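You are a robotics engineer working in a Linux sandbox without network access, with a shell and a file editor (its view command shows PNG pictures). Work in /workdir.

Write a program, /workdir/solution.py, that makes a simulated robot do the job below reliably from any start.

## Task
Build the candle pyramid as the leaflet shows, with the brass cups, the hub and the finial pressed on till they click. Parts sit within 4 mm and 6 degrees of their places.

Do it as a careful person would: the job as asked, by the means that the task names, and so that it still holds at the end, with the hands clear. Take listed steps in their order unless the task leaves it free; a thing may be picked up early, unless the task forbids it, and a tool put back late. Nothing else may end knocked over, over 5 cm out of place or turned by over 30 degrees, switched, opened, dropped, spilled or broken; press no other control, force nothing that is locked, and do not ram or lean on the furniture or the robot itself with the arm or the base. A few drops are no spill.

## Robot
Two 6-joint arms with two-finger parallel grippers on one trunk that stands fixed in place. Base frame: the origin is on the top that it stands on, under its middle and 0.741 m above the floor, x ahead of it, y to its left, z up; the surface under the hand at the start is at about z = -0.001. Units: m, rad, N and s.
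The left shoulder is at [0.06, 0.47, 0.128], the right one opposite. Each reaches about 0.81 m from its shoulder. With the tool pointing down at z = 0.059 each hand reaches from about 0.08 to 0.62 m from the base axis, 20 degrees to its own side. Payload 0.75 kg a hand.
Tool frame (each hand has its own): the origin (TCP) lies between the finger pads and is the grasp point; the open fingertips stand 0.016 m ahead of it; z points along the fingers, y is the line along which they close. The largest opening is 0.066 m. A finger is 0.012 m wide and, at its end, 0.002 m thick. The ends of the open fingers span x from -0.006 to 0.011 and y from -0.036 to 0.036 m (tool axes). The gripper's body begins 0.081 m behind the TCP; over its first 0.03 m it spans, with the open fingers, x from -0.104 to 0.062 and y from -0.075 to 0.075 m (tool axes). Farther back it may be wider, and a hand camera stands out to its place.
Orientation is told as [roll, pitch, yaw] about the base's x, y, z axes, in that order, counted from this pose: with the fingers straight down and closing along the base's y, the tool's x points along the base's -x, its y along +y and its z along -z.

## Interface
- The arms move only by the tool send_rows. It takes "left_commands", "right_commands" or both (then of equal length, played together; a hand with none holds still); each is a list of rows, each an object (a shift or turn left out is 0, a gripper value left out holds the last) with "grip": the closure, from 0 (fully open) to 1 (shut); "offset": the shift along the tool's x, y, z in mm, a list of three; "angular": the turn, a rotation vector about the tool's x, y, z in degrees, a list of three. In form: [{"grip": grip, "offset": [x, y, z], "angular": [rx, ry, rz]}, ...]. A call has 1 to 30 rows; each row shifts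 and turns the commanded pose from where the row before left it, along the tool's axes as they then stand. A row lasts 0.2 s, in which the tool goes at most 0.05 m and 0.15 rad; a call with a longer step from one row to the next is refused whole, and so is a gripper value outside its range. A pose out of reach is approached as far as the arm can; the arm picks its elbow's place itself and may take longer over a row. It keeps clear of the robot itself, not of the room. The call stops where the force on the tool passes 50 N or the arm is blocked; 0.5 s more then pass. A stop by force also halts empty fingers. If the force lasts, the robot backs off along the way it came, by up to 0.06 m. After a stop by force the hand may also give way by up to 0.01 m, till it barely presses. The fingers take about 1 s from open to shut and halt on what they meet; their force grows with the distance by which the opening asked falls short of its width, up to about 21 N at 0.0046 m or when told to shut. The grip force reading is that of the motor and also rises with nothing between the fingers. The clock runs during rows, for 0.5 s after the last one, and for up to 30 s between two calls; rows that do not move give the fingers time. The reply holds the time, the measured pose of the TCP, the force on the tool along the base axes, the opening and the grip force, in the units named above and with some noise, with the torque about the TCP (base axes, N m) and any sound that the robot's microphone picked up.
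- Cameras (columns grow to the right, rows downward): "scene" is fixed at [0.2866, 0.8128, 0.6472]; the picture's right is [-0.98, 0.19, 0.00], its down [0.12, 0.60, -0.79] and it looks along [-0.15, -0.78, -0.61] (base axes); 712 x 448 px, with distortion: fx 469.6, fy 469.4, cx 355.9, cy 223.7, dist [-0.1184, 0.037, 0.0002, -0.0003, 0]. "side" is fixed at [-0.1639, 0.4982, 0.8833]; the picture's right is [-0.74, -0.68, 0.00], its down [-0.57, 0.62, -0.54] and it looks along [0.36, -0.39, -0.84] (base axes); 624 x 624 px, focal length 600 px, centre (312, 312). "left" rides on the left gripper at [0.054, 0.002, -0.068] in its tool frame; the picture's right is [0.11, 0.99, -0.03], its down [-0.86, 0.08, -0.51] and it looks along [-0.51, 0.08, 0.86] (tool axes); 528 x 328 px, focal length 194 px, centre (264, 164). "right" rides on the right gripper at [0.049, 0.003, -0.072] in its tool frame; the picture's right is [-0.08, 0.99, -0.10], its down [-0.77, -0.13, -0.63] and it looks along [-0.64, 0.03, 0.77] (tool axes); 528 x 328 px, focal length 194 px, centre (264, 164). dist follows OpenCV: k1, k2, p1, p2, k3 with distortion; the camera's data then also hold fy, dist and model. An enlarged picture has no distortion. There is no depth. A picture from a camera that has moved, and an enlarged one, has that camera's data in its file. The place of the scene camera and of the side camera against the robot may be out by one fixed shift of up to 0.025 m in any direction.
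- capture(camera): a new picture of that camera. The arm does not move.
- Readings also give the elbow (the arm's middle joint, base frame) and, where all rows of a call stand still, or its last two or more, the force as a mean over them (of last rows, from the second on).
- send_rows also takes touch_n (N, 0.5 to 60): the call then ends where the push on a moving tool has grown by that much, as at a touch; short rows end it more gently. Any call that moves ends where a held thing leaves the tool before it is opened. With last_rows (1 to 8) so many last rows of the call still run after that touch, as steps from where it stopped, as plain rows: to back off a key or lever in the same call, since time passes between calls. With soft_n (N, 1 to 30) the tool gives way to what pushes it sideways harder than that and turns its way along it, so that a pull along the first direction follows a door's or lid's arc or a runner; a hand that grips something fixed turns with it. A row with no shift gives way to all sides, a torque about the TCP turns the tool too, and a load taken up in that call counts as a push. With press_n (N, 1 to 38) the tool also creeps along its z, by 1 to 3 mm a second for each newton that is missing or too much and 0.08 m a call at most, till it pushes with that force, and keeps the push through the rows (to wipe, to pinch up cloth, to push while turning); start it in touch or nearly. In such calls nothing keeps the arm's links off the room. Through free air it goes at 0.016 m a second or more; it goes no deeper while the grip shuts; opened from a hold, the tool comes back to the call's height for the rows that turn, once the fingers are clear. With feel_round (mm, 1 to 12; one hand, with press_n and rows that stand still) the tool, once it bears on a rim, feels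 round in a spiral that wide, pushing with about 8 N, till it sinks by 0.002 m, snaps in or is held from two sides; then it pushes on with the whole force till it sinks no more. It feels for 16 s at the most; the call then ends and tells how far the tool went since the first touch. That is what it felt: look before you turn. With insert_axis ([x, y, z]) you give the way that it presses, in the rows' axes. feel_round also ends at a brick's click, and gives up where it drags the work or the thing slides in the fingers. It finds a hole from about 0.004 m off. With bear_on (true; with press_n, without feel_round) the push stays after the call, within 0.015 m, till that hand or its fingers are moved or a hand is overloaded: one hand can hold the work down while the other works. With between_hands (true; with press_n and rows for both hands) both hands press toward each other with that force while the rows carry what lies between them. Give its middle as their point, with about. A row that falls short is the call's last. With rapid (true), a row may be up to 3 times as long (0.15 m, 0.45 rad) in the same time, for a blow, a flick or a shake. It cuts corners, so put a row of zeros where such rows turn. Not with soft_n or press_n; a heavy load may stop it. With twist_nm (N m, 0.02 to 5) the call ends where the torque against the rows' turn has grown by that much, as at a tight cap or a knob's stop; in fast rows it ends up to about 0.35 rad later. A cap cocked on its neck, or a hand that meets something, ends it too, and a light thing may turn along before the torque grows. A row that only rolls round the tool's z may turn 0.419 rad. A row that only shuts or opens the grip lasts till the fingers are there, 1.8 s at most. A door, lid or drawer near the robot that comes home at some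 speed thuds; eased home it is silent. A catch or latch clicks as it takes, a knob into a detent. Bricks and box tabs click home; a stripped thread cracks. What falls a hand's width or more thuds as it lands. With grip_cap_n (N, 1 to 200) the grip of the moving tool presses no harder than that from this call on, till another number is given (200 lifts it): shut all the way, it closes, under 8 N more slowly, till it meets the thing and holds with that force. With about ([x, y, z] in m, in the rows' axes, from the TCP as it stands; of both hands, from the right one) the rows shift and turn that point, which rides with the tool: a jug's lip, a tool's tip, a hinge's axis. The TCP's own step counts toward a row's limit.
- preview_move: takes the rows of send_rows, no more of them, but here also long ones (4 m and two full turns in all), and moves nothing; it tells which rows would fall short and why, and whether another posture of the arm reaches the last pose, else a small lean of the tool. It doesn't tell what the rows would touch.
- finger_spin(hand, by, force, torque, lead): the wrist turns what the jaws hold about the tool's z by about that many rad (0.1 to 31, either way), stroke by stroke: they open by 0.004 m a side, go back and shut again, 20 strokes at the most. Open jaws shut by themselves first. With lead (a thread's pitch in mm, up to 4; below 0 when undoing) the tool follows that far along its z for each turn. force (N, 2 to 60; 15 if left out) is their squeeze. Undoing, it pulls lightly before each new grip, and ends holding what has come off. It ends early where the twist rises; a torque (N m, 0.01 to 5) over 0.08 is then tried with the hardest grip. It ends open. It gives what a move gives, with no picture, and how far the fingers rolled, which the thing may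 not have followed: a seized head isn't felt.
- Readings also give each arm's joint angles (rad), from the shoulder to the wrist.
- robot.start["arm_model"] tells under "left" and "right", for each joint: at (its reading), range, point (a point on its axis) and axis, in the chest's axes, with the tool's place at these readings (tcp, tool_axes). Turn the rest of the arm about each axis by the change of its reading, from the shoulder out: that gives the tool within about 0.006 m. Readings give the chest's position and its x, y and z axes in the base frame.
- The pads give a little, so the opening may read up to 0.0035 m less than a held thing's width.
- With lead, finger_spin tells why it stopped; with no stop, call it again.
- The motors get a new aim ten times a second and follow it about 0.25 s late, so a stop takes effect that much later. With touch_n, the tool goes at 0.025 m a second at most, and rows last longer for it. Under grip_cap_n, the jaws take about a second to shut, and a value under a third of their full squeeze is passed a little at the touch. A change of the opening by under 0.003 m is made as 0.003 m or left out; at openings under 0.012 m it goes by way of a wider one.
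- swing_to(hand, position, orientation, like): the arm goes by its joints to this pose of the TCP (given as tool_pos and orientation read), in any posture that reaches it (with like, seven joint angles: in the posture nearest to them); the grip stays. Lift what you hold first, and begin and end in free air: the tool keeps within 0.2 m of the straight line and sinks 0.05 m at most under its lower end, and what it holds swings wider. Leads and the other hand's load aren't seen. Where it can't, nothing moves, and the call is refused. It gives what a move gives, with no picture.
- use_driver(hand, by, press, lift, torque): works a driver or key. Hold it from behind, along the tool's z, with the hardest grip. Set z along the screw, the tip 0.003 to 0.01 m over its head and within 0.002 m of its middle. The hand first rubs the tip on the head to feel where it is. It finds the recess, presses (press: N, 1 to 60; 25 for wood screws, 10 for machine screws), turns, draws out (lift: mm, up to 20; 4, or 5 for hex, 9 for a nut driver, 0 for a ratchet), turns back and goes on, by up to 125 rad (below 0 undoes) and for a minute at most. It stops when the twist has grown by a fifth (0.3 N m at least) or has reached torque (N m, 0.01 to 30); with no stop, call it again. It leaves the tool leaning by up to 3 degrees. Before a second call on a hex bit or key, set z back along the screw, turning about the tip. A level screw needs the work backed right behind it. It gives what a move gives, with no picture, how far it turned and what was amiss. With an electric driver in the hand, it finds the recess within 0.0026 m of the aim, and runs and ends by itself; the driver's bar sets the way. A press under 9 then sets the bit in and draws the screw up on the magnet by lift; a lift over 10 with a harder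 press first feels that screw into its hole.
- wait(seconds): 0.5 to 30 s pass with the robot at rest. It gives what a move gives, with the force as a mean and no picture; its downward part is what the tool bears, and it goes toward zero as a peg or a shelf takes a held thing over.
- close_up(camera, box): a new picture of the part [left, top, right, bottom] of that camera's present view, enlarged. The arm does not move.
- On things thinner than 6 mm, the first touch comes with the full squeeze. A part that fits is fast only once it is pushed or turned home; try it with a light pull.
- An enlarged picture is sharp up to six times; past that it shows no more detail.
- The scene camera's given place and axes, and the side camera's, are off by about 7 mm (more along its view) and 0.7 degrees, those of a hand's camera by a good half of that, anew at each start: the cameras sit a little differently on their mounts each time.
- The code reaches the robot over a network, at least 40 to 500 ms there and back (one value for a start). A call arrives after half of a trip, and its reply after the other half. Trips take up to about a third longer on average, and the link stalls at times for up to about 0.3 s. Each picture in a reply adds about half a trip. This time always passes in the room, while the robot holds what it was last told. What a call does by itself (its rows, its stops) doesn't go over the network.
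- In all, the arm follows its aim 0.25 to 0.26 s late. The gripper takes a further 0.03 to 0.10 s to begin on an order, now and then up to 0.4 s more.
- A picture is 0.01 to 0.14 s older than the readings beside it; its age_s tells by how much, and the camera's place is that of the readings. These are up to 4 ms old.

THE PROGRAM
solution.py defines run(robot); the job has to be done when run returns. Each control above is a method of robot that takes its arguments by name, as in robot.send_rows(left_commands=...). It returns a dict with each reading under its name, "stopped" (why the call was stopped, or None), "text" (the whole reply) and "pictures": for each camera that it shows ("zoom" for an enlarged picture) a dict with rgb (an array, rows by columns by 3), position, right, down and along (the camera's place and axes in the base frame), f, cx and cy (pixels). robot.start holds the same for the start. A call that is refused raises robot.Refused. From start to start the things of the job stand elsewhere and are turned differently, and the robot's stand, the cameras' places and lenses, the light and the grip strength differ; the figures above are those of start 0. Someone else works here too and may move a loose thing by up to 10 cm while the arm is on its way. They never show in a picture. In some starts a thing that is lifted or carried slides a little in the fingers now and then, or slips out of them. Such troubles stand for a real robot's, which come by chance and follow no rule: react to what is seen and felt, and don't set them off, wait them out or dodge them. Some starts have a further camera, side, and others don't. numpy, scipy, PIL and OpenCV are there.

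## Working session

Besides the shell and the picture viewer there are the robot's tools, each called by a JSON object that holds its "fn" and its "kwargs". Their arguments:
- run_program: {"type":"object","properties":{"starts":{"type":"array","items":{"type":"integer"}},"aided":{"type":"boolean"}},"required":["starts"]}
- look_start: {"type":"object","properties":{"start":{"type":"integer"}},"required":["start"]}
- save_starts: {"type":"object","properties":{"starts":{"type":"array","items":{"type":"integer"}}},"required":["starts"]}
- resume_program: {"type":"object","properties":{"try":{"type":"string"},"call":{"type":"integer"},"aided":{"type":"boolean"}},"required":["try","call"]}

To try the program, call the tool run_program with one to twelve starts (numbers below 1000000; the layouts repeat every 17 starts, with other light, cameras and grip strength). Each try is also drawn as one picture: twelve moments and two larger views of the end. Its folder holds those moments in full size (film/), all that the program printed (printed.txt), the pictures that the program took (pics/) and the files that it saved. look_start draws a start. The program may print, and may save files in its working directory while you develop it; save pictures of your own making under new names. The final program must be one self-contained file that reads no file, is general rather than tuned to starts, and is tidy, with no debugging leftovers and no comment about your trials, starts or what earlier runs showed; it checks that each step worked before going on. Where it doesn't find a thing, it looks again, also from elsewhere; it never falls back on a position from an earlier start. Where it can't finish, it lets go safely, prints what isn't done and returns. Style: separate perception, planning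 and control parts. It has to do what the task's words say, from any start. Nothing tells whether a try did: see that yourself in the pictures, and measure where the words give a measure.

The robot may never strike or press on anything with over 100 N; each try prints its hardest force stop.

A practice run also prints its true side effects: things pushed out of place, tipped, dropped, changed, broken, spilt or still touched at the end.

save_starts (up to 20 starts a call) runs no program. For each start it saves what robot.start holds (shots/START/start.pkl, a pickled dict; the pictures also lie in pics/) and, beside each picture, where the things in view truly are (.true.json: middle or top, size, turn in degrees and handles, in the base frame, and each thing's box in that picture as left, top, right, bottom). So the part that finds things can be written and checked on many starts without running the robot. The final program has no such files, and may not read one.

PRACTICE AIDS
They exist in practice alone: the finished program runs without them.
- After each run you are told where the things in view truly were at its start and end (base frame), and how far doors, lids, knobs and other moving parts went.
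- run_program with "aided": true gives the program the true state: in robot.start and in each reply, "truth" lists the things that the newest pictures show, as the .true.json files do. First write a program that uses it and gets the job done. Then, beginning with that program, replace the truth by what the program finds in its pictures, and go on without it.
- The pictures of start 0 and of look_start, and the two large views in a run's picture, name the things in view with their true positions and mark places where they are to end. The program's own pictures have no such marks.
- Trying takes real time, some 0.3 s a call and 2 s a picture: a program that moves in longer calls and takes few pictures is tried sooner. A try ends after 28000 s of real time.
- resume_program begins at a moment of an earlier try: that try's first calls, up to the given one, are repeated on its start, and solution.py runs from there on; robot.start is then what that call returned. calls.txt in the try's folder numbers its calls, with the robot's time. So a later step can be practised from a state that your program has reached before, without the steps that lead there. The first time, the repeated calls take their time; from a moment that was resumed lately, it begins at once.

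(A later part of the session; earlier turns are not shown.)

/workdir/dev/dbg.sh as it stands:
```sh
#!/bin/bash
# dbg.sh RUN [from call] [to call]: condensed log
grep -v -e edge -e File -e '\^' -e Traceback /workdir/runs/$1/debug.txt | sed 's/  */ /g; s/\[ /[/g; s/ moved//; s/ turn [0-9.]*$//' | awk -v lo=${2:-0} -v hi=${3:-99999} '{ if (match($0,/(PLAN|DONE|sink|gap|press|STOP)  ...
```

{"fn": "run_program", "kwargs": {"starts": [51,54,56,58,61,62,64,67,72,74,76,84]}}

```text
start 51: the program ran to its end; ended at 2701 s after 1534 calls; force stops 0; side effects: none; picture: runs/028_start51/film.png
truly, at the start (base frame, m): pyramid base middle [0.394, 0.059, 0.03], turned 122.0 degrees; turntable middle [0.38, 0.367, 0.087], turned 88.0 degrees; turned pillar middle [0.408, 0.422, 0.072], turned -36.0 degrees; turned pillar middle [0.417, 0.254, 0.072], turned 3.0 degrees; cross beam middle [0.207, -0.161, 0.005], turned 85.0 degrees; slim red candle middle [0.297, 0.416, 0.04], turned 99.0 degrees; slim red candle middle [0.3, 0.36, 0.04], turned 123.0 degrees; slim red candle middle [0.303, 0.304, 0.04], turned -135.0 degrees; slim red candle middle [0.306, 0.248, 0.04], turned -129.0 degrees; wooden vane middle [0.394, -0.13, 0.035], turned 91.0 degrees; wooden vane middle [0.397, -0.25, 0.035], turned -89.0 degrees; wooden vane middle [0.445, -0.129, 0.035], turned 91.0 degrees; wooden vane middle [0.448, -0.248, 0.035], turned -89.0 degrees; wooden vane middle [0.497, -0.128, 0.035], turned 91.0 degrees; wooden vane middle [0.499, -0.247, 0.035], turned -89.0 degrees; brass candle cup middle [0.237, 0.413, 0.021], turned -44.0 degrees
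truly, at the end (base frame, m): pyramid base middle [0.393, 0.06, 0.03], turned 122.0 degrees; turntable middle [0.393, 0.06, 0.092], turned -18.0 degrees; turned pillar middle [0.362, 0.108, 0.072], turned 176.0 degrees; turned pillar middle [0.424, 0.01, 0.072], turned 70.0 degrees; cross beam middle [0.393, 0.059, 0.134], turned -58.0 degrees; slim red candle middle [0.318, 0.077, 0.057], turned -123.0 degrees; slim red candle middle [0.41, 0.134, 0.056], turned 35.0 degrees; slim red candle middle [0.467, 0.042, 0.056], turned 119.0 degrees; slim red candle middle [0.376, -0.015, 0.056], turned -65.0 degrees; wooden vane middle [0.364, 0.112, 0.167], turned 119.0 degrees; wooden vane middle [0.424, 0.111, 0.167], turned 59.0 degrees; wooden vane middle [0.452, 0.058, 0.167], turned -1.0 degrees; wooden vane middle [0.362, 0.009, 0.167], turned -121.0 degrees; wooden vane middle [0.421, 0.007, 0.167], turned -61.0 degrees; wooden vane middle [0.333, 0.061, 0.167], turned 179.0 degrees; brass candle cup middle [0.318, 0.077, 0.022], turned -131.0 degrees
The pyramid is built; 6 clicks were heard.
calls 1534 cpu 90

start 54: the program ran to its end; ended at 2330 s after 1165 calls; force stops 0; side effects: none; picture: runs/028_start54/film.png
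truly, at the start (base frame, m): pyramid base middle [0.268, 0.0, 0.025], turned -93.0 degrees; turntable middle [0.372, 0.278, 0.081], turned -170.0 degrees; turned pillar middle [0.418, 0.339, 0.067], turned -45.0 degrees; turned pillar middle [0.413, 0.172, 0.067], turned 48.0 degrees; cross beam middle [0.041, -0.132, 0.0], turned -174.0 degrees; slim red candle middle [0.307, 0.342, 0.035], turned 63.0 degrees; slim red candle middle [0.306, 0.287, 0.035], turned 171.0 degrees; slim red candle middle [0.304, 0.231, 0.035], turned 23.0 degrees; slim red candle middle [0.302, 0.175, 0.035], turned 122.0 degrees; wooden vane middle [0.271, -0.22, 0.03], turned 80.0 degrees; wooden vane middle [0.249, -0.337, 0.03], turned -100.0 degrees; wooden vane middle [0.321, -0.229, 0.03], turned 80.0 degrees; wooden vane middle [0.299, -0.346, 0.03], turned -100.0 degrees; wooden vane middle [0.371, -0.238, 0.03], turned 80.0 degrees; wooden vane middle [0.35, -0.355, 0.03], turned -100.0 degrees; brass candle cup middle [0.248, 0.344, 0.016], turned 152.0 degrees
truly, at the end (base frame, m): pyramid base middle [0.268, 0.0, 0.025], turned -93.0 degrees; turntable middle [0.268, 0.0, 0.086], turned 142.0 degrees; turned pillar middle [0.271, 0.058, 0.067], turned 146.0 degrees; turned pillar middle [0.264, -0.057, 0.067], turned 165.0 degrees; cross beam middle [0.268, 0.0, 0.128], turned 87.0 degrees; slim red candle middle [0.319, -0.057, 0.051], turned 90.0 degrees; slim red candle middle [0.325, 0.051, 0.051], turned 138.0 degrees; slim red candle middle [0.218, 0.058, 0.051], turned -11.0 degrees; slim red candle middle [0.211, -0.05, 0.051], turned 134.0 degrees; wooden vane middle [0.303, -0.048, 0.161], turned -53.0 degrees; wooden vane middle [0.327, 0.007, 0.161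], turned 7.0 degrees; wooden vane middle [0.244, -0.055, 0.161], turned -113.0 degrees; wooden vane middle [0.292, 0.054, 0.161], turned 67.0 degrees; wooden vane middle [0.232, 0.048, 0.161], turned 127.0 degrees; wooden vane middle [0.209, -0.007, 0.161], turned -173.0 degrees; brass candle cup middle [0.211, -0.05, 0.016], turned -137.0 degrees
The pyramid is built; 6 clicks were heard.
calls 1165 cpu 84

start 56: the program ran to its end; ended at 1713 s after 637 calls; force stops 0; side effects: none; picture: runs/028_start56/film.png
truly, at the start (base frame, m): pyramid base middle [0.297, 0.053, 0.033], turned -88.0 degrees; turntable middle [0.375, 0.327, 0.095], turned -87.0 degrees; turned pillar middle [0.401, 0.391, 0.079], turned -90.0 degrees; turned pillar middle [0.408, 0.207, 0.079], turned 128.0 degrees; cross beam middle [0.25, -0.126, 0.024], turned -51.0 degrees; slim red candle middle [0.279, 0.385, 0.044], turned -14.0 degrees; slim red candle middle [0.282, 0.324, 0.044], turned -16.0 degrees; slim red candle middle [0.285, 0.263, 0.044], turned -29.0 degrees; slim red candle middle [0.287, 0.202, 0.044], turned 176.0 degrees; wooden vane middle [0.356, -0.134, 0.038], turned 92.0 degrees; wooden vane middle [0.361, -0.265, 0.038], turned -88.0 degrees; wooden vane middle [0.412, -0.132, 0.038], turned 92.0 degrees; wooden vane middle [0.417, -0.263, 0.038], turned -88.0 degrees; wooden vane middle [0.467, -0.13, 0.038], turned 92.0 degrees; wooden vane middle [0.473, -0.26, 0.038], turned -88.0 degrees; brass candle cup middle [0.059, 0.216, 0.013], turned -157.0 degrees
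truly, at the end (base frame, m): pyramid base middle [0.297, 0.053, 0.033], turned -88.0 degrees; turntable middle [0.375, 0.327, 0.095], turned -87.0 degrees; turned pillar middle [0.401, 0.391, 0.079], turned -90.0 degrees; turned pillar middle [0.408, 0.207, 0.079], turned 128.0 degrees; cross beam middle [0.25, -0.126, 0.024], turned -51.0 degrees; slim red candle middle [0.279, 0.385, 0.044], turned -14.0 degrees; slim red candle middle [0.282, 0.324, 0.044], turned -16.0 degrees; slim red candle middle [0.285, 0.263, 0.044], turned -29.0 degrees; slim red candle middle [0.287, 0.202, 0.044], turned 176.0 degrees; wooden vane middle [0.356, -0.134, 0.038], turned 92.0 degrees; wooden vane middle [0.361, -0.265, 0.038], turned -88.0 degrees; wooden vane middle [0.412, -0.132, 0.038], turned 92.0 degrees; wooden vane middle [0.417, -0.263, 0.038], turned -88.0 degrees; wooden vane middle [0.467, -0.13, 0.038], turned 92.0 degrees; wooden vane middle [0.473, -0.26, 0.038], turned -88.0 degrees; brass candle cup middle [0.059, 0.216, 0.013], turned -157.0 degrees
Trying again, as a finial is not to be seen.
Trying again, as a finial is not to be seen.
Trying again, as a finial is not to be seen.
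Trying again, as a finial is not to be seen.
Trying again, as a finial is not to be seen.
Trying again, as a finial is not to be seen.
Trying again, as a finial is not to be seen.
Trying again, as a finial is not to be seen.
Trying again, as a finial is not to be seen.
Giving up, as a finial is not to be seen. Not done: turntable, pillar, beam, cup, candle, hub, vane, finial.
calls 637 cpu 54

start 58: the program ran to its end; ended at 2409 s after 1172 calls; force stops 0; side effects: none; picture: runs/028_start58/film.png
truly, at the start (base frame, m): pyramid base middle [0.287, 0.011, 0.026], turned -114.0 degrees; turntable middle [0.408, 0.262, 0.084], turned -115.0 degrees; turned pillar middle [0.421, 0.328, 0.069], turned -94.0 degrees; turned pillar middle [0.39, 0.158, 0.069], turned -64.0 degrees; cross beam middle [0.03, -0.223, 0.009], turned -157.0 degrees; slim red candle middle [0.309, 0.349, 0.036], turned 46.0 degrees; slim red candle middle [0.299, 0.292, 0.036], turned -155.0 degrees; slim red candle middle [0.288, 0.235, 0.036], turned 65.0 degrees; slim red candle middle [0.278, 0.178, 0.036], turned -5.0 degrees; wooden vane middle [0.251, -0.179, 0.03], turned 88.0 degrees; wooden vane middle [0.246, -0.302, 0.03], turned -92.0 degrees; wooden vane middle [0.304, -0.181, 0.03], turned 88.0 degrees; wooden vane middle [0.299, -0.304, 0.03], turned -92.0 degrees; wooden vane middle [0.356, -0.183, 0.03], turned 88.0 degrees; wooden vane middle [0.352, -0.306, 0.03], turned -92.0 degrees; brass candle cup middle [0.248, 0.36, 0.016], turned 66.0 degrees
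truly, at the end (base frame, m): pyramid base middle [0.287, 0.012, 0.026], turned -114.0 degrees; turntable middle [0.286, 0.011, 0.089], turned -111.0 degrees; turned pillar middle [0.311, 0.066, 0.069], turned -14.0 degrees; turned pillar middle [0.262, -0.043, 0.069], turned -44.0 degrees; cross beam middle [0.286, 0.011, 0.132], turned 66.0 degrees; slim red candle middle [0.259, 0.086, 0.052], turned 172.0 degrees; slim red candle middle [0.213, -0.016, 0.052], turned -165.0 degrees; slim red candle middle [0.36, 0.04, 0.052], turned 40.0 degrees; slim red candle middle [0.314, -0.062, 0.052], turned 120.0 degrees; wooden vane middle [0.259, -0.046, 0.165], turned -116.0 degrees; wooden vane middle [0.32, -0.042, 0.166], turned -56.0 degrees; wooden vane middle [0.225, 0.005, 0.166], turned -176.0 degrees; wooden vane middle [0.252, 0.061, 0.167], turned 124.0 degrees; wooden vane middle [0.347, 0.014, 0.167], turned 4.0 degrees; wooden vane middle [0.313, 0.065, 0.168], turned 64.0 degrees; brass candle cup middle [0.315, -0.062, 0.016], turned -125.0 degrees
The pyramid is built; 6 clicks were heard.
calls 1172 cpu 80

start 61: the program ran to its end; ended at 3111 s after 1348 calls; force stops 0; side effects: none; picture: runs/028_start61/film.png
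truly, at the start (base frame, m): pyramid base middle [0.405, 0.039, 0.029], turned 75.0 degrees; turntable middle [0.457, 0.274, 0.087], turned -159.0 degrees; turned pillar middle [0.487, 0.368, 0.072], turned -123.0 degrees; turned pillar middle [0.461, 0.198, 0.072], turned -178.0 degrees; cross beam middle [0.107, -0.098, 0.016], turned 125.0 degrees; slim red candle middle [0.374, 0.385, 0.04], turned 103.0 degrees; slim red candle middle [0.366, 0.328, 0.04], turned -39.0 degrees; slim red candle middle [0.358, 0.272, 0.04], turned 14.0 degrees; slim red candle middle [0.349, 0.215, 0.04], turned 5.0 degrees; wooden vane middle [0.287, -0.16, 0.034], turned 90.0 degrees; wooden vane middle [0.286, -0.282, 0.034], turned -90.0 degrees; wooden vane middle [0.339, -0.16, 0.034], turned 90.0 degrees; wooden vane middle [0.338, -0.282, 0.034], turned -90.0 degrees; wooden vane middle [0.391, -0.16, 0.034], turned 90.0 degrees; wooden vane middle [0.39, -0.283, 0.034], turned -90.0 degrees; brass candle cup middle [0.126, 0.298, 0.011], turned -148.0 degrees
truly, at the end (base frame, m): pyramid base middle [0.406, 0.04, 0.029], turned 76.0 degrees; turntable middle [0.406, 0.04, 0.092], turned 29.0 degrees; turned pillar middle [0.42, 0.097, 0.072], turned -63.0 degrees; turned pillar middle [0.391, -0.018, 0.072], turned -162.0 degrees; cross beam middle [0.405, 0.04, 0.135], turned 76.0 degrees; slim red candle middle [0.338, 0.0, 0.055], turned -30.0 degrees; slim red candle middle [0.473, 0.079, 0.055], turned 66.0 degrees; slim red candle middle [0.366, 0.107, 0.055], turned 179.0 degrees; slim red candle middle [0.445, -0.028, 0.055], turned 65.0 degrees; wooden vane middle [0.367, -0.006, 0.17], turned -129.0 degrees; wooden vane middle [0.428, -0.016, 0.169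], turned -69.0 degrees; wooden vane middle [0.346, 0.051, 0.169], turned 171.0 degrees; wooden vane middle [0.466, 0.031, 0.168], turned -9.0 degrees; wooden vane middle [0.384, 0.098, 0.168], turned 111.0 degrees; wooden vane middle [0.445, 0.088, 0.168], turned 51.0 degrees; brass candle cup middle [0.366, 0.107, 0.02], turned 153.0 degrees
Trying again, as stopped in row 11 (left hand): the held thing left the tool; the commanded pose is now the measured one.
The pyramid is built; 6 clicks were heard.
calls 1348 cpu 80

start 62: the program ran to its end; ended at 2832 s after 1328 calls; force stops 0; side effects: none; picture: runs/028_start62/film.png
truly, at the start (base frame, m): pyramid base middle [0.317, 0.024, 0.024], turned -84.0 degrees; turntable middle [0.422, 0.256, 0.084], turned 92.0 degrees; turned pillar middle [0.464, 0.364, 0.069], turned -9.0 degrees; turned pillar middle [0.438, 0.189, 0.069], turned 166.0 degrees; cross beam middle [0.133, -0.2, 0.011], turned 143.0 degrees; slim red candle middle [0.348, 0.382, 0.035], turned 8.0 degrees; slim red candle middle [0.34, 0.323, 0.035], turned 6.0 degrees; slim red candle middle [0.331, 0.265, 0.035], turned 126.0 degrees; slim red candle middle [0.322, 0.206, 0.035], turned -96.0 degrees; wooden vane middle [0.322, -0.194, 0.029], turned 88.0 degrees; wooden vane middle [0.319, -0.32, 0.029], turned -92.0 degrees; wooden vane middle [0.376, -0.195, 0.029], turned 88.0 degrees; wooden vane middle [0.373, -0.322, 0.029], turned -92.0 degrees; wooden vane middle [0.43, -0.197, 0.029], turned 88.0 degrees; wooden vane middle [0.427, -0.323, 0.029], turned -92.0 degrees; brass candle cup middle [0.265, 0.348, 0.022], turned 111.0 degrees
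truly, at the end (base frame, m): pyramid base middle [0.317, 0.024, 0.024], turned -84.0 degrees; turntable middle [0.317, 0.024, 0.089], turned 156.0 degrees; turned pillar middle [0.311, 0.084, 0.069], turned 163.0 degrees; turned pillar middle [0.323, -0.038, 0.069], turned -128.0 degrees; cross beam middle [0.317, 0.023, 0.134], turned 95.0 degrees; slim red candle middle [0.255, 0.075, 0.052], turned -1.0 degrees; slim red candle middle [0.266, -0.039, 0.052], turned -4.0 degrees; slim red candle middle [0.38, -0.028, 0.052], turned -18.0 degrees; slim red candle middle [0.369, 0.086, 0.052], turned 134.0 degrees; wooden vane middle [0.348, -0.031, 0.169], turned -59.0 degrees; wooden vane middle [0.346, 0.079, 0.169], turned 61.0 degrees; wooden vane middle [0.379, 0.025, 0.17], turned 1.0 degrees; wooden vane middle [0.253, 0.022, 0.168], turned -179.0 degrees; wooden vane middle [0.283, 0.078, 0.169], turned 121.0 degrees; wooden vane middle [0.285, -0.032, 0.169], turned -119.0 degrees; brass candle cup middle [0.255, 0.075, 0.015], turned -7.0 degrees
The pyramid is built; 6 clicks were heard.
calls 1328 cpu 87

start 64: the program ran to its end; ended at 2099 s after 1115 calls; force stops 0; side effects: none; picture: runs/028_start64/film.png
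truly, at the start (base frame, m): pyramid base middle [0.242, 0.026, 0.029], turned -166.0 degrees; turntable middle [0.396, 0.25, 0.085], turned -66.0 degrees; turned pillar middle [0.39, 0.34, 0.071], turned -118.0 degrees; turned pillar middle [0.367, 0.176, 0.071], turned -126.0 degrees; cross beam middle [0.195, -0.125, 0.022], turned -51.0 degrees; slim red candle middle [0.282, 0.355, 0.039], turned 103.0 degrees; slim red candle middle [0.275, 0.301, 0.039], turned -180.0 degrees; slim red candle middle [0.267, 0.246, 0.039], turned 45.0 degrees; slim red candle middle [0.259, 0.192, 0.039], turned -79.0 degrees; wooden vane middle [0.333, -0.182, 0.034], turned 80.0 degrees; wooden vane middle [0.313, -0.298, 0.034], turned -100.0 degrees; wooden vane middle [0.383, -0.19, 0.034], turned 80.0 degrees; wooden vane middle [0.363, -0.306, 0.034], turned -100.0 degrees; wooden vane middle [0.432, -0.199, 0.034], turned 80.0 degrees; wooden vane middle [0.412, -0.315, 0.034], turned -100.0 degrees; brass candle cup middle [0.16, 0.345, 0.012], turned -171.0 degrees
truly, at the end (base frame, m): pyramid base middle [0.242, 0.024, 0.029], turned -167.0 degrees; turntable middle [0.242, 0.024, 0.09], turned 141.0 degrees; turned pillar middle [0.187, 0.011, 0.071], turned 104.0 degrees; turned pillar middle [0.298, 0.037, 0.071], turned -55.0 degrees; cross beam middle [0.242, 0.024, 0.131], turned -167.0 degrees; slim red candle middle [0.178, 0.063, 0.055], turned 133.0 degrees; slim red candle middle [0.306, -0.016, 0.055], turned 89.0 degrees; slim red candle middle [0.281, 0.088, 0.055], turned 43.0 degrees; slim red candle middle [0.203, -0.04, 0.055], turned 129.0 degrees; wooden vane middle [0.299, 0.033, 0.164], turned 10.0 degrees; wooden vane middle [0.221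, -0.032, 0.164], turned -110.0 degrees; wooden vane middle [0.204, 0.068, 0.164], turned 130.0 degrees; wooden vane middle [0.184, 0.013, 0.164], turned -170.0 degrees; wooden vane middle [0.262, 0.078, 0.164], turned 70.0 degrees; wooden vane middle [0.279, -0.022, 0.164], turned -50.0 degrees; brass candle cup middle [0.306, -0.015, 0.02], turned 111.0 degrees
The pyramid is built; 6 clicks were heard.
calls 1115 cpu 67

start 67: the program ran to its end; ended at 2306 s after 1230 calls; force stops 0; side effects: none; picture: runs/028_start67/film.png
truly, at the start (base frame, m): pyramid base middle [0.228, 0.04, 0.029], turned 104.0 degrees; turntable middle [0.39, 0.291, 0.091], turned -41.0 degrees; turned pillar middle [0.393, 0.394, 0.076], turned -20.0 degrees; turned pillar middle [0.4, 0.21, 0.076], turned -95.0 degrees; cross beam middle [0.144, -0.149, 0.013], turned -39.0 degrees; slim red candle middle [0.272, 0.389, 0.041], turned -90.0 degrees; slim red candle middle [0.274, 0.328, 0.041], turned -154.0 degrees; slim red candle middle [0.276, 0.266, 0.041], turned -58.0 degrees; slim red candle middle [0.279, 0.205, 0.041], turned 26.0 degrees; wooden vane middle [0.361, -0.144, 0.034], turned 92.0 degrees; wooden vane middle [0.366, -0.275, 0.034], turned -88.0 degrees; wooden vane middle [0.417, -0.142, 0.034], turned 92.0 degrees; wooden vane middle [0.422, -0.273, 0.034], turned -88.0 degrees; wooden vane middle [0.473, -0.14, 0.034], turned 92.0 degrees; wooden vane middle [0.478, -0.271, 0.034], turned -88.0 degrees; brass candle cup middle [0.076, 0.301, 0.01], turned 11.0 degrees
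truly, at the end (base frame, m): pyramid base middle [0.228, 0.04, 0.029], turned 103.0 degrees; turntable middle [0.229, 0.039, 0.097], turned -134.0 degrees; turned pillar middle [0.213, 0.101, 0.076], turned -127.0 degrees; turned pillar middle [0.243, -0.022, 0.076], turned -21.0 degrees; cross beam middle [0.228, 0.039, 0.143], turned -77.0 degrees; slim red candle middle [0.272, 0.111, 0.058], turned -122.0 degrees; slim red candle middle [0.184, -0.032, 0.058], turned -111.0 degrees; slim red candle middle [0.299, -0.004, 0.058], turned -165.0 degrees; slim red candle middle [0.156, 0.084, 0.058], turned 83.0 degrees; wooden vane middle [0.187, 0.087, 0.18], turned 131.0 degrees; wooden vane middle [0.251, 0.099, 0.18], turned 71.0 degrees; wooden vane middle [0.165, 0.025, 0.18], turned -169.0 degrees; wooden vane middle [0.272, -0.012, 0.178], turned -49.0 degrees; wooden vane middle [0.294, 0.05, 0.179], turned 11.0 degrees; wooden vane middle [0.208, -0.025, 0.178], turned -109.0 degrees; brass candle cup middle [0.184, -0.032, 0.019], turned 12.0 degrees
The pyramid is built; 6 clicks were heard.
calls 1230 cpu 77

start 72: the program ran to its end; ended at 2560 s after 1441 calls; force stops 0; side effects: none; picture: runs/028_start72/film.png
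truly, at the start (base frame, m): pyramid base middle [0.371, 0.094, 0.026], turned -70.0 degrees; turntable middle [0.458, 0.352, 0.08], turned 89.0 degrees; turned pillar middle [0.48, 0.413, 0.067], turned -82.0 degrees; turned pillar middle [0.455, 0.254, 0.067], turned 119.0 degrees; cross beam middle [0.174, -0.102, 0.002], turned 103.0 degrees; slim red candle middle [0.375, 0.429, 0.036], turned 71.0 degrees; slim red candle middle [0.367, 0.376, 0.036], turned -155.0 degrees; slim red candle middle [0.358, 0.323, 0.036], turned -148.0 degrees; slim red candle middle [0.35, 0.27, 0.036], turned -100.0 degrees; wooden vane middle [0.351, -0.122, 0.031], turned 89.0 degrees; wooden vane middle [0.35, -0.237, 0.031], turned -91.0 degrees; wooden vane middle [0.4, -0.123, 0.031], turned 89.0 degrees; wooden vane middle [0.398, -0.238, 0.031], turned -91.0 degrees; wooden vane middle [0.449, -0.124, 0.031], turned 89.0 degrees; wooden vane middle [0.447, -0.238, 0.031], turned -91.0 degrees; brass candle cup middle [0.082, 0.343, 0.009], turned -35.0 degrees
truly, at the end (base frame, m): pyramid base middle [0.369, 0.097, 0.026], turned -70.0 degrees; turntable middle [0.37, 0.097, 0.085], turned 63.0 degrees; turned pillar middle [0.351, 0.149, 0.067], turned 82.0 degrees; turned pillar middle [0.388, 0.044, 0.067], turned 18.0 degrees; cross beam middle [0.369, 0.096, 0.125], turned 110.0 degrees; slim red candle middle [0.4, 0.163, 0.051], turned -158.0 degrees; slim red candle middle [0.436, 0.066, 0.051], turned -55.0 degrees; slim red candle middle [0.338, 0.031, 0.051], turned -107.0 degrees; slim red candle middle [0.303, 0.128, 0.051], turned 121.0 degrees; wooden vane middle [0.342, 0.048, 0.158], turned -119.0 degrees; wooden vane middle [0.398, 0.147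, 0.157], turned 61.0 degrees; wooden vane middle [0.427, 0.098, 0.157], turned 1.0 degrees; wooden vane middle [0.4, 0.048, 0.157], turned -60.0 degrees; wooden vane middle [0.341, 0.146, 0.157], turned 121.0 degrees; wooden vane middle [0.313, 0.097, 0.158], turned -179.0 degrees; brass candle cup middle [0.338, 0.031, 0.018], turned -109.0 degrees
Trying again, as the cup is not under the fingers.
The pyramid is built; 6 clicks were heard.
calls 1441 cpu 93

start 74: the program ran to its end; ended at 2552 s after 1374 calls; force stops 0; side effects: none; picture: runs/028_start74/film.png
truly, at the start (base frame, m): pyramid base middle [0.386, 0.055, 0.025], turned -76.0 degrees; turntable middle [0.383, 0.315, 0.084], turned 153.0 degrees; turned pillar middle [0.383, 0.414, 0.069], turned -85.0 degrees; turned pillar middle [0.386, 0.237, 0.069], turned 63.0 degrees; cross beam middle [0.215, -0.207, 0.009], turned 133.0 degrees; slim red candle middle [0.266, 0.412, 0.035], turned 73.0 degrees; slim red candle middle [0.267, 0.353, 0.035], turned 128.0 degrees; slim red candle middle [0.268, 0.294, 0.035], turned 119.0 degrees; slim red candle middle [0.269, 0.235, 0.035], turned -170.0 degrees; wooden vane middle [0.399, -0.129, 0.029], turned 103.0 degrees; wooden vane middle [0.428, -0.251, 0.029], turned -77.0 degrees; wooden vane middle [0.452, -0.117, 0.029], turned 103.0 degrees; wooden vane middle [0.48, -0.239, 0.029], turned -77.0 degrees; wooden vane middle [0.504, -0.105, 0.029], turned 103.0 degrees; wooden vane middle [0.532, -0.227, 0.029], turned -77.0 degrees; brass candle cup middle [0.156, 0.25, 0.006], turned 78.0 degrees
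truly, at the end (base frame, m): pyramid base middle [0.385, 0.056, 0.025], turned -76.0 degrees; turntable middle [0.384, 0.057, 0.089], turned 93.0 degrees; turned pillar middle [0.4, -0.003, 0.069], turned -56.0 degrees; turned pillar middle [0.37, 0.115, 0.069], turned -118.0 degrees; cross beam middle [0.384, 0.056, 0.133], turned 104.0 degrees; slim red candle middle [0.427, 0.125, 0.052], turned -153.0 degrees; slim red candle middle [0.316, 0.097, 0.052], turned -53.0 degrees; slim red candle middle [0.454, 0.015, 0.052], turned -166.0 degrees; slim red candle middle [0.344, -0.013, 0.052], turned -110.0 degrees; wooden vane middle [0.115, 0.123, 0.003], turned 76.0 degrees; wooden vane middle [0.349, 0.004, 0.168], turned -122.0 degrees; wooden vane middle [0.353, 0.113, 0.167], turned 118.0 degrees; wooden vane middle [0.416, 0.111, 0.168], turned 58.0 degrees; wooden vane middle [0.412, 0.002, 0.169], turned -62.0 degrees; wooden vane middle [0.32, 0.06, 0.167], turned 178.0 degrees; brass candle cup middle [0.344, -0.013, 0.015], turned 92.0 degrees
Trying again, as a cup is not to be seen.
Trying again, as there is no way to bring the vane to its place.
Trying again, as there is no way to bring the vane to its place.
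Trying again, as there is no way to bring the vane to its place.
Trying again, as there is no way to bring the vane to its place.
Trying again, as there is no way to bring the vane to its place.
Trying again, as there is no way to bring the vane to its place.
Trying again, as there is no way to bring the vane to its place.
Trying again, as there is no way to bring the vane to its place.
Trying again, as there is no way to bring the vane to its place.
Trying again, as there is no way to bring the vane to its place.
Giving up, as there is no way to bring the vane to its place. Not done: vane, finial.
calls 1374 cpu 102

start 76: the program ran to its end; ended at 2631 s after 1274 calls; force stops 0; side effects: none; picture: runs/028_start76/film.png
truly, at the start (base frame, m): pyramid base middle [0.356, -0.033, 0.023], turned -91.0 degrees; turntable middle [0.469, 0.241, 0.08], turned 163.0 degrees; turned pillar middle [0.442, 0.343, 0.066], turned 0.0 degrees; turned pillar middle [0.436, 0.171, 0.066], turned -139.0 degrees; cross beam middle [0.087, -0.199, 0.006], turned -27.0 degrees; slim red candle middle [0.328, 0.347, 0.033], turned -105.0 degrees; slim red candle middle [0.326, 0.29, 0.033], turned 53.0 degrees; slim red candle middle [0.324, 0.232, 0.033], turned -136.0 degrees; slim red candle middle [0.322, 0.175, 0.033], turned 143.0 degrees; wooden vane middle [0.309, -0.22, 0.027], turned 80.0 degrees; wooden vane middle [0.289, -0.341, 0.027], turned -100.0 degrees; wooden vane middle [0.361, -0.229, 0.027], turned 80.0 degrees; wooden vane middle [0.34, -0.349, 0.027], turned -100.0 degrees; wooden vane middle [0.412, -0.237, 0.027], turned 80.0 degrees; wooden vane middle [0.392, -0.358, 0.027], turned -100.0 degrees; brass candle cup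 middle [0.19, 0.311, 0.004], turned 84.0 degrees
truly, at the end (base frame, m): pyramid base middle [0.356, -0.033, 0.023], turned -91.0 degrees; turntable middle [0.356, -0.034, 0.085], turned -137.0 degrees; turned pillar middle [0.357, 0.026, 0.066], turned 165.0 degrees; turned pillar middle [0.355, -0.093, 0.066], turned 145.0 degrees; cross beam middle [0.356, -0.034, 0.128], turned -91.0 degrees; slim red candle middle [0.412, 0.021, 0.049], turned -14.0 degrees; slim red candle middle [0.301, 0.023, 0.049], turned 143.0 degrees; slim red candle middle [0.411, -0.089, 0.049], turned -169.0 degrees; slim red candle middle [0.3, -0.088, 0.049], turned -111.0 degrees; wooden vane middle [0.296, -0.031, 0.163], turned 176.0 degrees; wooden vane middle [0.383, -0.09, 0.161], turned -64.0 degrees; wooden vane middle [0.418, -0.04, 0.162], turned -4.0 degrees; wooden vane middle [0.323, -0.086, 0.162], turned -124.0 degrees; wooden vane middle [0.33, 0.019, 0.164], turned 116.0 degrees; wooden vane middle [0.391, 0.015, 0.163], turned 56.0 degrees; brass candle cup middle [0.301, 0.023, 0.013], turned -80.0 degrees
Trying again, as the cup is not under the fingers.
The pyramid is built; 6 clicks were heard.
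calls 1274 cpu 86

start 84: the program ran to its end; ended at 2085 s after 1144 calls; force stops 0; side effects: none; picture: runs/028_start84/film.png
truly, at the start (base frame, m): pyramid base middle [0.228, 0.04, 0.029], turned 104.0 degrees; turntable middle [0.39, 0.291, 0.091], turned -41.0 degrees; turned pillar middle [0.393, 0.394, 0.076], turned -20.0 degrees; turned pillar middle [0.4, 0.21, 0.076], turned -95.0 degrees; cross beam middle [0.145, -0.15, 0.013], turned -39.0 degrees; slim red candle middle [0.272, 0.389, 0.041], turned -90.0 degrees; slim red candle middle [0.274, 0.328, 0.041], turned -154.0 degrees; slim red candle middle [0.276, 0.266, 0.041], turned -58.0 degrees; slim red candle middle [0.279, 0.205, 0.041], turned 26.0 degrees; wooden vane middle [0.361, -0.144, 0.034], turned 92.0 degrees; wooden vane middle [0.366, -0.275, 0.034], turned -88.0 degrees; wooden vane middle [0.417, -0.142, 0.034], turned 92.0 degrees; wooden vane middle [0.422, -0.273, 0.034], turned -88.0 degrees; wooden vane middle [0.473, -0.14, 0.034], turned 92.0 degrees; wooden vane middle [0.478, -0.271, 0.034], turned -88.0 degrees; brass candle cup middle [0.076, 0.301, 0.01], turned 11.0 degrees
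truly, at the end (base frame, m): pyramid base middle [0.227, 0.039, 0.029], turned 104.0 degrees; turntable middle [0.227, 0.038, 0.097], turned 63.0 degrees; turned pillar middle [0.243, -0.022, 0.076], turned 96.0 degrees; turned pillar middle [0.212, 0.101, 0.076], turned -172.0 degrees; cross beam middle [0.227, 0.039, 0.143], turned -76.0 degrees; slim red candle middle [0.271, 0.111, 0.058], turned -167.0 degrees; slim red candle middle [0.156, 0.083, 0.058], turned -96.0 degrees; slim red candle middle [0.299, -0.004, 0.058], turned -89.0 degrees; slim red candle middle [0.184, -0.033, 0.058], turned 39.0 degrees; wooden vane middle [0.29, 0.053, 0.18], turned 14.0 degrees; wooden vane middle [0.209, -0.026, 0.178], turned -106.0 degrees; wooden vane middle [0.245, 0.1, 0.18], turned 74.0 degrees; wooden vane middle [0.273, -0.01, 0.179], turned -46.0 degrees; wooden vane middle [0.181, 0.083, 0.18], turned 134.0 degrees; wooden vane middle [0.164, 0.02, 0.179], turned -166.0 degrees; brass candle cup middle [0.271, 0.111, 0.019], turned 175.0 degrees
Trying again, as the beam is not under the fingers.
The pyramid is built; 6 clicks were heard.
calls 1144 cpu 82
```

```bash
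cd /workdir/dev && cp -r ../src /tmp/src028; python savescenes.py 028 2>&1 | tail -2; grep finds ../runs/028_start56/debug.txt | head -14 | cut -c1-170; echo; ./dbg.sh 028_start74 | grep -E "PLAN.*(hub|vane)|DONE.*hub|finds.*cup" | cut -c1-110; sed -n 1,95p ../src/g_finding.py; cat t14.py
```

```text
   finds base 7 [(299, 56, 47, 2)]
   finds leaflet 154 [(552, 58, 125, 29)]
   finds tray 154 [(319, 279, 8, 0), (325, -190, 9, 0)]
   finds turntable 154 [(356, 309, 89, 0)]
   finds vane 154 [(338, -127, 35, 4), (449, -247, 36, 3), (396, -249, 36, 3), (391, -125, 35, 4), (343, -251, 36, 3), (444, -123, 35, 4)]
   finds hub 154 [(280, -239, 35, 0)]
   finds beam 154 [(238, -119, 23, 0)]
   finds pillar 154 [(388, 195, 74, 0), (381, 369, 75, 0)]
   finds candle 154 [(266, 364, 41, 0), (268, 308, 41, 4), (170, -269, 10, 91), (273, 191, 40, 1)]
   finds finial 154 []
   finds cup 154 [(6, 314, 13, 2), (120, 288, 13, 2), (57, 205, 13, 3), (162, 211, 13, 2)]
   finds finial 209 []
   finds finial 259 []
   finds finial 312 []

 finds cup 146 [(49, 234, 12, 1), (151, 248, 12, 1), (179, 170, 13, 110)]
 finds cup 198 [(137, 322, 4, 17)]
 finds cup 580 [(139, 322, 10, 45)]
 PLAN 845 hub right (0, 11) lean 29/30 seat [379. 56. 152.]
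 PLAN 859 hub right (0, 11) lean 29/30 seat [379. 56. 152.]
 DONE 893 hub [-0. -0.2 0.6 0. 0.1 0. ]
 PLAN 898 vane right (14, 20) lean 23/20 seat [369. 41. 158.]
 PLAN 913 vane right (14, 20) lean 20/21 seat [369. 41. 158.]
 PLAN 950 vane right (14, 20) lean 36/40 seat [387. 71. 159.]
 PLAN 966 vane right (14, 20) lean 39/39 seat [387. 71. 159.]
 PLAN 1003 vane right (14, 20) lean 6/27 lay-by [216. 86. 1.]
 PLAN 1018 vane right (14, 20) lean 10/27 lay-by [216. 86. 1.]
 PLAN 1064 vane right (14, 20) lean 6/27 lay-by [104. -190. 1.]
 PLAN 1080 vane right (14, 20) lean 9/27 lay-by [104. -190. 1.]
 PLAN 1096 vane left (14, 20) lean 29/0 seat [369. 71. 159.]
 PLAN 1115 vane left (14, 20) lean 30/0 seat [369. 71. 159.]
 PLAN 1151 vane right (14, 20) lean 6/27 lay-by [104. -190. 1.]
 PLAN 1165 vane right (14, 20) lean 9/27 lay-by [104. -190. 1.]
 PLAN 1181 vane left (14, 20) lean 29/0 seat [360. 58. 158.]
 PLAN 1199 vane left (14, 20) lean 30/1 seat [360. 58. 158.]
 PLAN 1229 vane right (14, 20) lean 6/27 lay-by [114. -156. 1.]
 PLAN 1245 vane right (14, 20) lean 10/27 lay-by [114. -156. 1.]
 PLAN 1262 vane left (14, 20) lean 28/20 seat [386. 43. 158.]
 PLAN 1297 vane left (14, 20) lean 29/20 seat [386. 43. 158.]


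# ======================================================================================
# Perception: finding things and keeping track of them.
# ======================================================================================

WORK_AREA = np.array([(-20, -540), (700, 540)])
GOOD_MATCH, SURE_MATCH = 0.45, 0.68

Find = namedtuple("Find", "score pose")


def ground_under(places, bodies):
    """The height of the table, or of a tray or the base, at these places."""
    points, heights = np.c_[places, np.full(len(places), 8.0)], np.zeros(len(places))
    for owner, shape, pose in bodies:
        if owner and owner.kind in (BASE, TRAY):
            heights[shape.solids[0].distance(apply(inverse(pose), points)) < 0] = TRAY_HEIGHT
    return heights


class ColourHull:
    """Where, over an area of the table, the pictures show a kind's colour that no known body explains.

    With `on_base`, what stands out from the base's wood counts too.
    """

    def __init__(self, kind, pictures, area, bodies, on_base):
        self.kind, self.cell, self.on_base = kind, max(2.5, kind.shape.radius / 25), on_base
        self.border = int(kind.shape.radius / self.cell) + 6
        self.corner = area[0] - self.border * self.cell
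        self.rows, self.columns = ((area[1] - area[0]) / self.cell).astype(int) + 2 * self.border
        self.places = self.corner + self.cell * lattice(range(self.rows), range(self.columns))
        self.raised = ground_under(self.places, bodies) > 0
        known = [body for body in bodies if body.owner is None or body.owner.kind.colour in (kind.colour, WHITE)]
        top = max(apply(pose, kind.shape.skin)[:, 2].max() for pose in kind.poses)
        self.heights = (np.arange(int(top / (2 * self.cell)) + 1) + 0.5) * 2 * self.cell
        layers = (len(self.heights), self.rows, self.columns)
        votes, voters, least = (np.full(layers, value, np.float32) for value in (0.1, 0.3, 1.0))
        for picture in pictures:
            evidence = self.evidence(picture, known)
            for i, height in enumerate(self.heights):
                vote, voter = cv2.split(self.warp(evidence, picture, height))
                votes[i] += vote
                voters[i] += voter
                np.minimum(least[i], vote + 1 - voter, out=least[i])
        self.support = votes / voters
        self.solid = np.minimum(least, self.support)

    def evidence(self, picture, known):
        likeness, telling = map(np.float32, picture.colour_map(self.kind.colour))
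        for body in known + picture.robot_screens():
            covered = picture.covered_by(body)
            if body.shape is BASE.shape and self.on_base and covered.any():
                tones = np.log(picture.image[covered] + DARK_LEVEL)
                likeness[covered] *= ramp(norm(contrast(tones - np.median(tones, 0)), axis=1), 0.35, 0.7)
            else:
                telling[covered] = 0
        row, column = np.indices(telling.shape)
        right, down, ahead = picture.pose()[2, :3]
        telling[right * (column - picture.centre[0]) + down * (row - picture.centre[1]) + ahead * picture.focal > 0] = 0
        return cv2.merge([likeness * telling, telling])

    def warp(self, image, picture, height):
        grid = np.array([(0, self.cell, self.corner[0]), (self.cell, 0, self.corner[1]), (0, 0, height), (0, 0, 1)])
        lens = np.array([(picture.focal, 0, picture.centre[0]), (0, picture.focal, picture.centre[1]), (0, 0, 1)])
        return cv2.warpPerspective(image, lens @ inverse(picture.pose())[:3] @ grid, (self.columns, self.rows),
                                   flags=cv2.INTER_LINEAR | cv2.WARP_INVERSE_MAP)

    def lookup(self, volume, cells, points):
        layer = np.clip(points[:, 2] / (2 * self.cell), 0, len(self.heights) - 1).astype(int)
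        row, column = np.round(points[:, :2] / self.cell).astype(int).T
        return volume.ravel()[cells[:, None] + (layer * self.rows + row) * self.columns + column].mean(1)

    def surround(self, pose):
        """Points close beside the shape as it is seen from above."""
        shape = self.kind.shape
        points = shape.centre + (shape.extent + 3 * self.cell) * dice.uniform(-1, 1, (6000, 3))
        points = points[(abs(shape.distance(points) - 2 * self.cell) < 0.5 * self.cell) & (apply(pose, points)[:, 2] > 0)]
        for height in (1e4, -1e4):
            points = points[~shape.hides(points, apply(inverse(pose), height * UP), self.cell)]
        return scattered(points, 30)

    def scores(self, rest):
        """How well the colour fills the shape but not its surroundings, for its turns and likely places."""
        kind = self.kind
        core = kind.filling[norm(kind.filling - kind.filling.mean(0), axis=1).argmin()]
        rest = shift(*-apply(rest, core)[:2], 0) @ rest
        cells = np.arange(self.rows * self.columns).reshape(self.rows, -1)
        cells = cells[self.border:-self.border, self.border:-self.border].ravel()
        cells = cells[self.raised[cells] == (apply(rest, kind.shape.skin)[:, 2].min() > 3)]
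        cells = cells[self.lookup(self.support, cells, apply(rest, core[None])) > 0.35]
        poses = spins(1 if kind.symmetry > 2 and abs(rest[2, 2]) > 0.99 else 48) @ rest
        inside, beside = np.vstack([kind.filling[:20], scattered(kind.filling[:500], 15)]), self.surround(rest)
        scores = np.array([self.lookup(self.support, cells, apply(pose, inside))
"""t14.py RUN call kind x y z: crops of the pictures used by finds round a place"""
from new import *
R=Run(sys.argv[1]);n=int(sys.argv[2]);at=np.array(sys.argv[4:7],float)
m,(S,kind,P,a,k,r)=[x for x in R.notes('finds',n,n) if x[1][1].name==sys.argv[3]][0]
P=[R.fill(p) for p in P];ims=[]
for p in P:
    u=p.project(at[None])[0]
    if (u>0).all() and (u<p.size).all():
        s=p.focal/norm(p.pose()[:3,3]-at);M=np.array([[4/s,0,130-u[0]*4/s],[0,4/s,130-u[1]*4/s]])
        im=cv2.warpAffine(p.bgr,M,(260,260),flags=cv2.INTER_CUBIC);cv2.putText(im,'%d %s'%(p.n,p.shows(at[None],S.bodies())),(3,14),0,.45,(0,255,255),1)
        l,t=p.colour_map(kind.colour);ims+=[im,cv2.warpAffine(np.uint8(255*np.dstack([1-t,l*t,l*t])),M,(260,260))]
sheet(ims,'/workdir/view/t6.png',6,1)
scr=S.bodies(*a[2]);stands=[b for c in S.chains for b in c.stand()]
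for g in ColourHull(kind,P,a[0],scr+stands,S.surveyed).guesses(16):
    f=max((refined(kind,x,P,scr) for x in g),key=lambda f:f.score);print('%.2f %.2f'%(g[0].score,f.score),apply(f.pose,kind.shape.centre).round(),round(angle_between(f.pose[:3,2],UP)/DEG))
```

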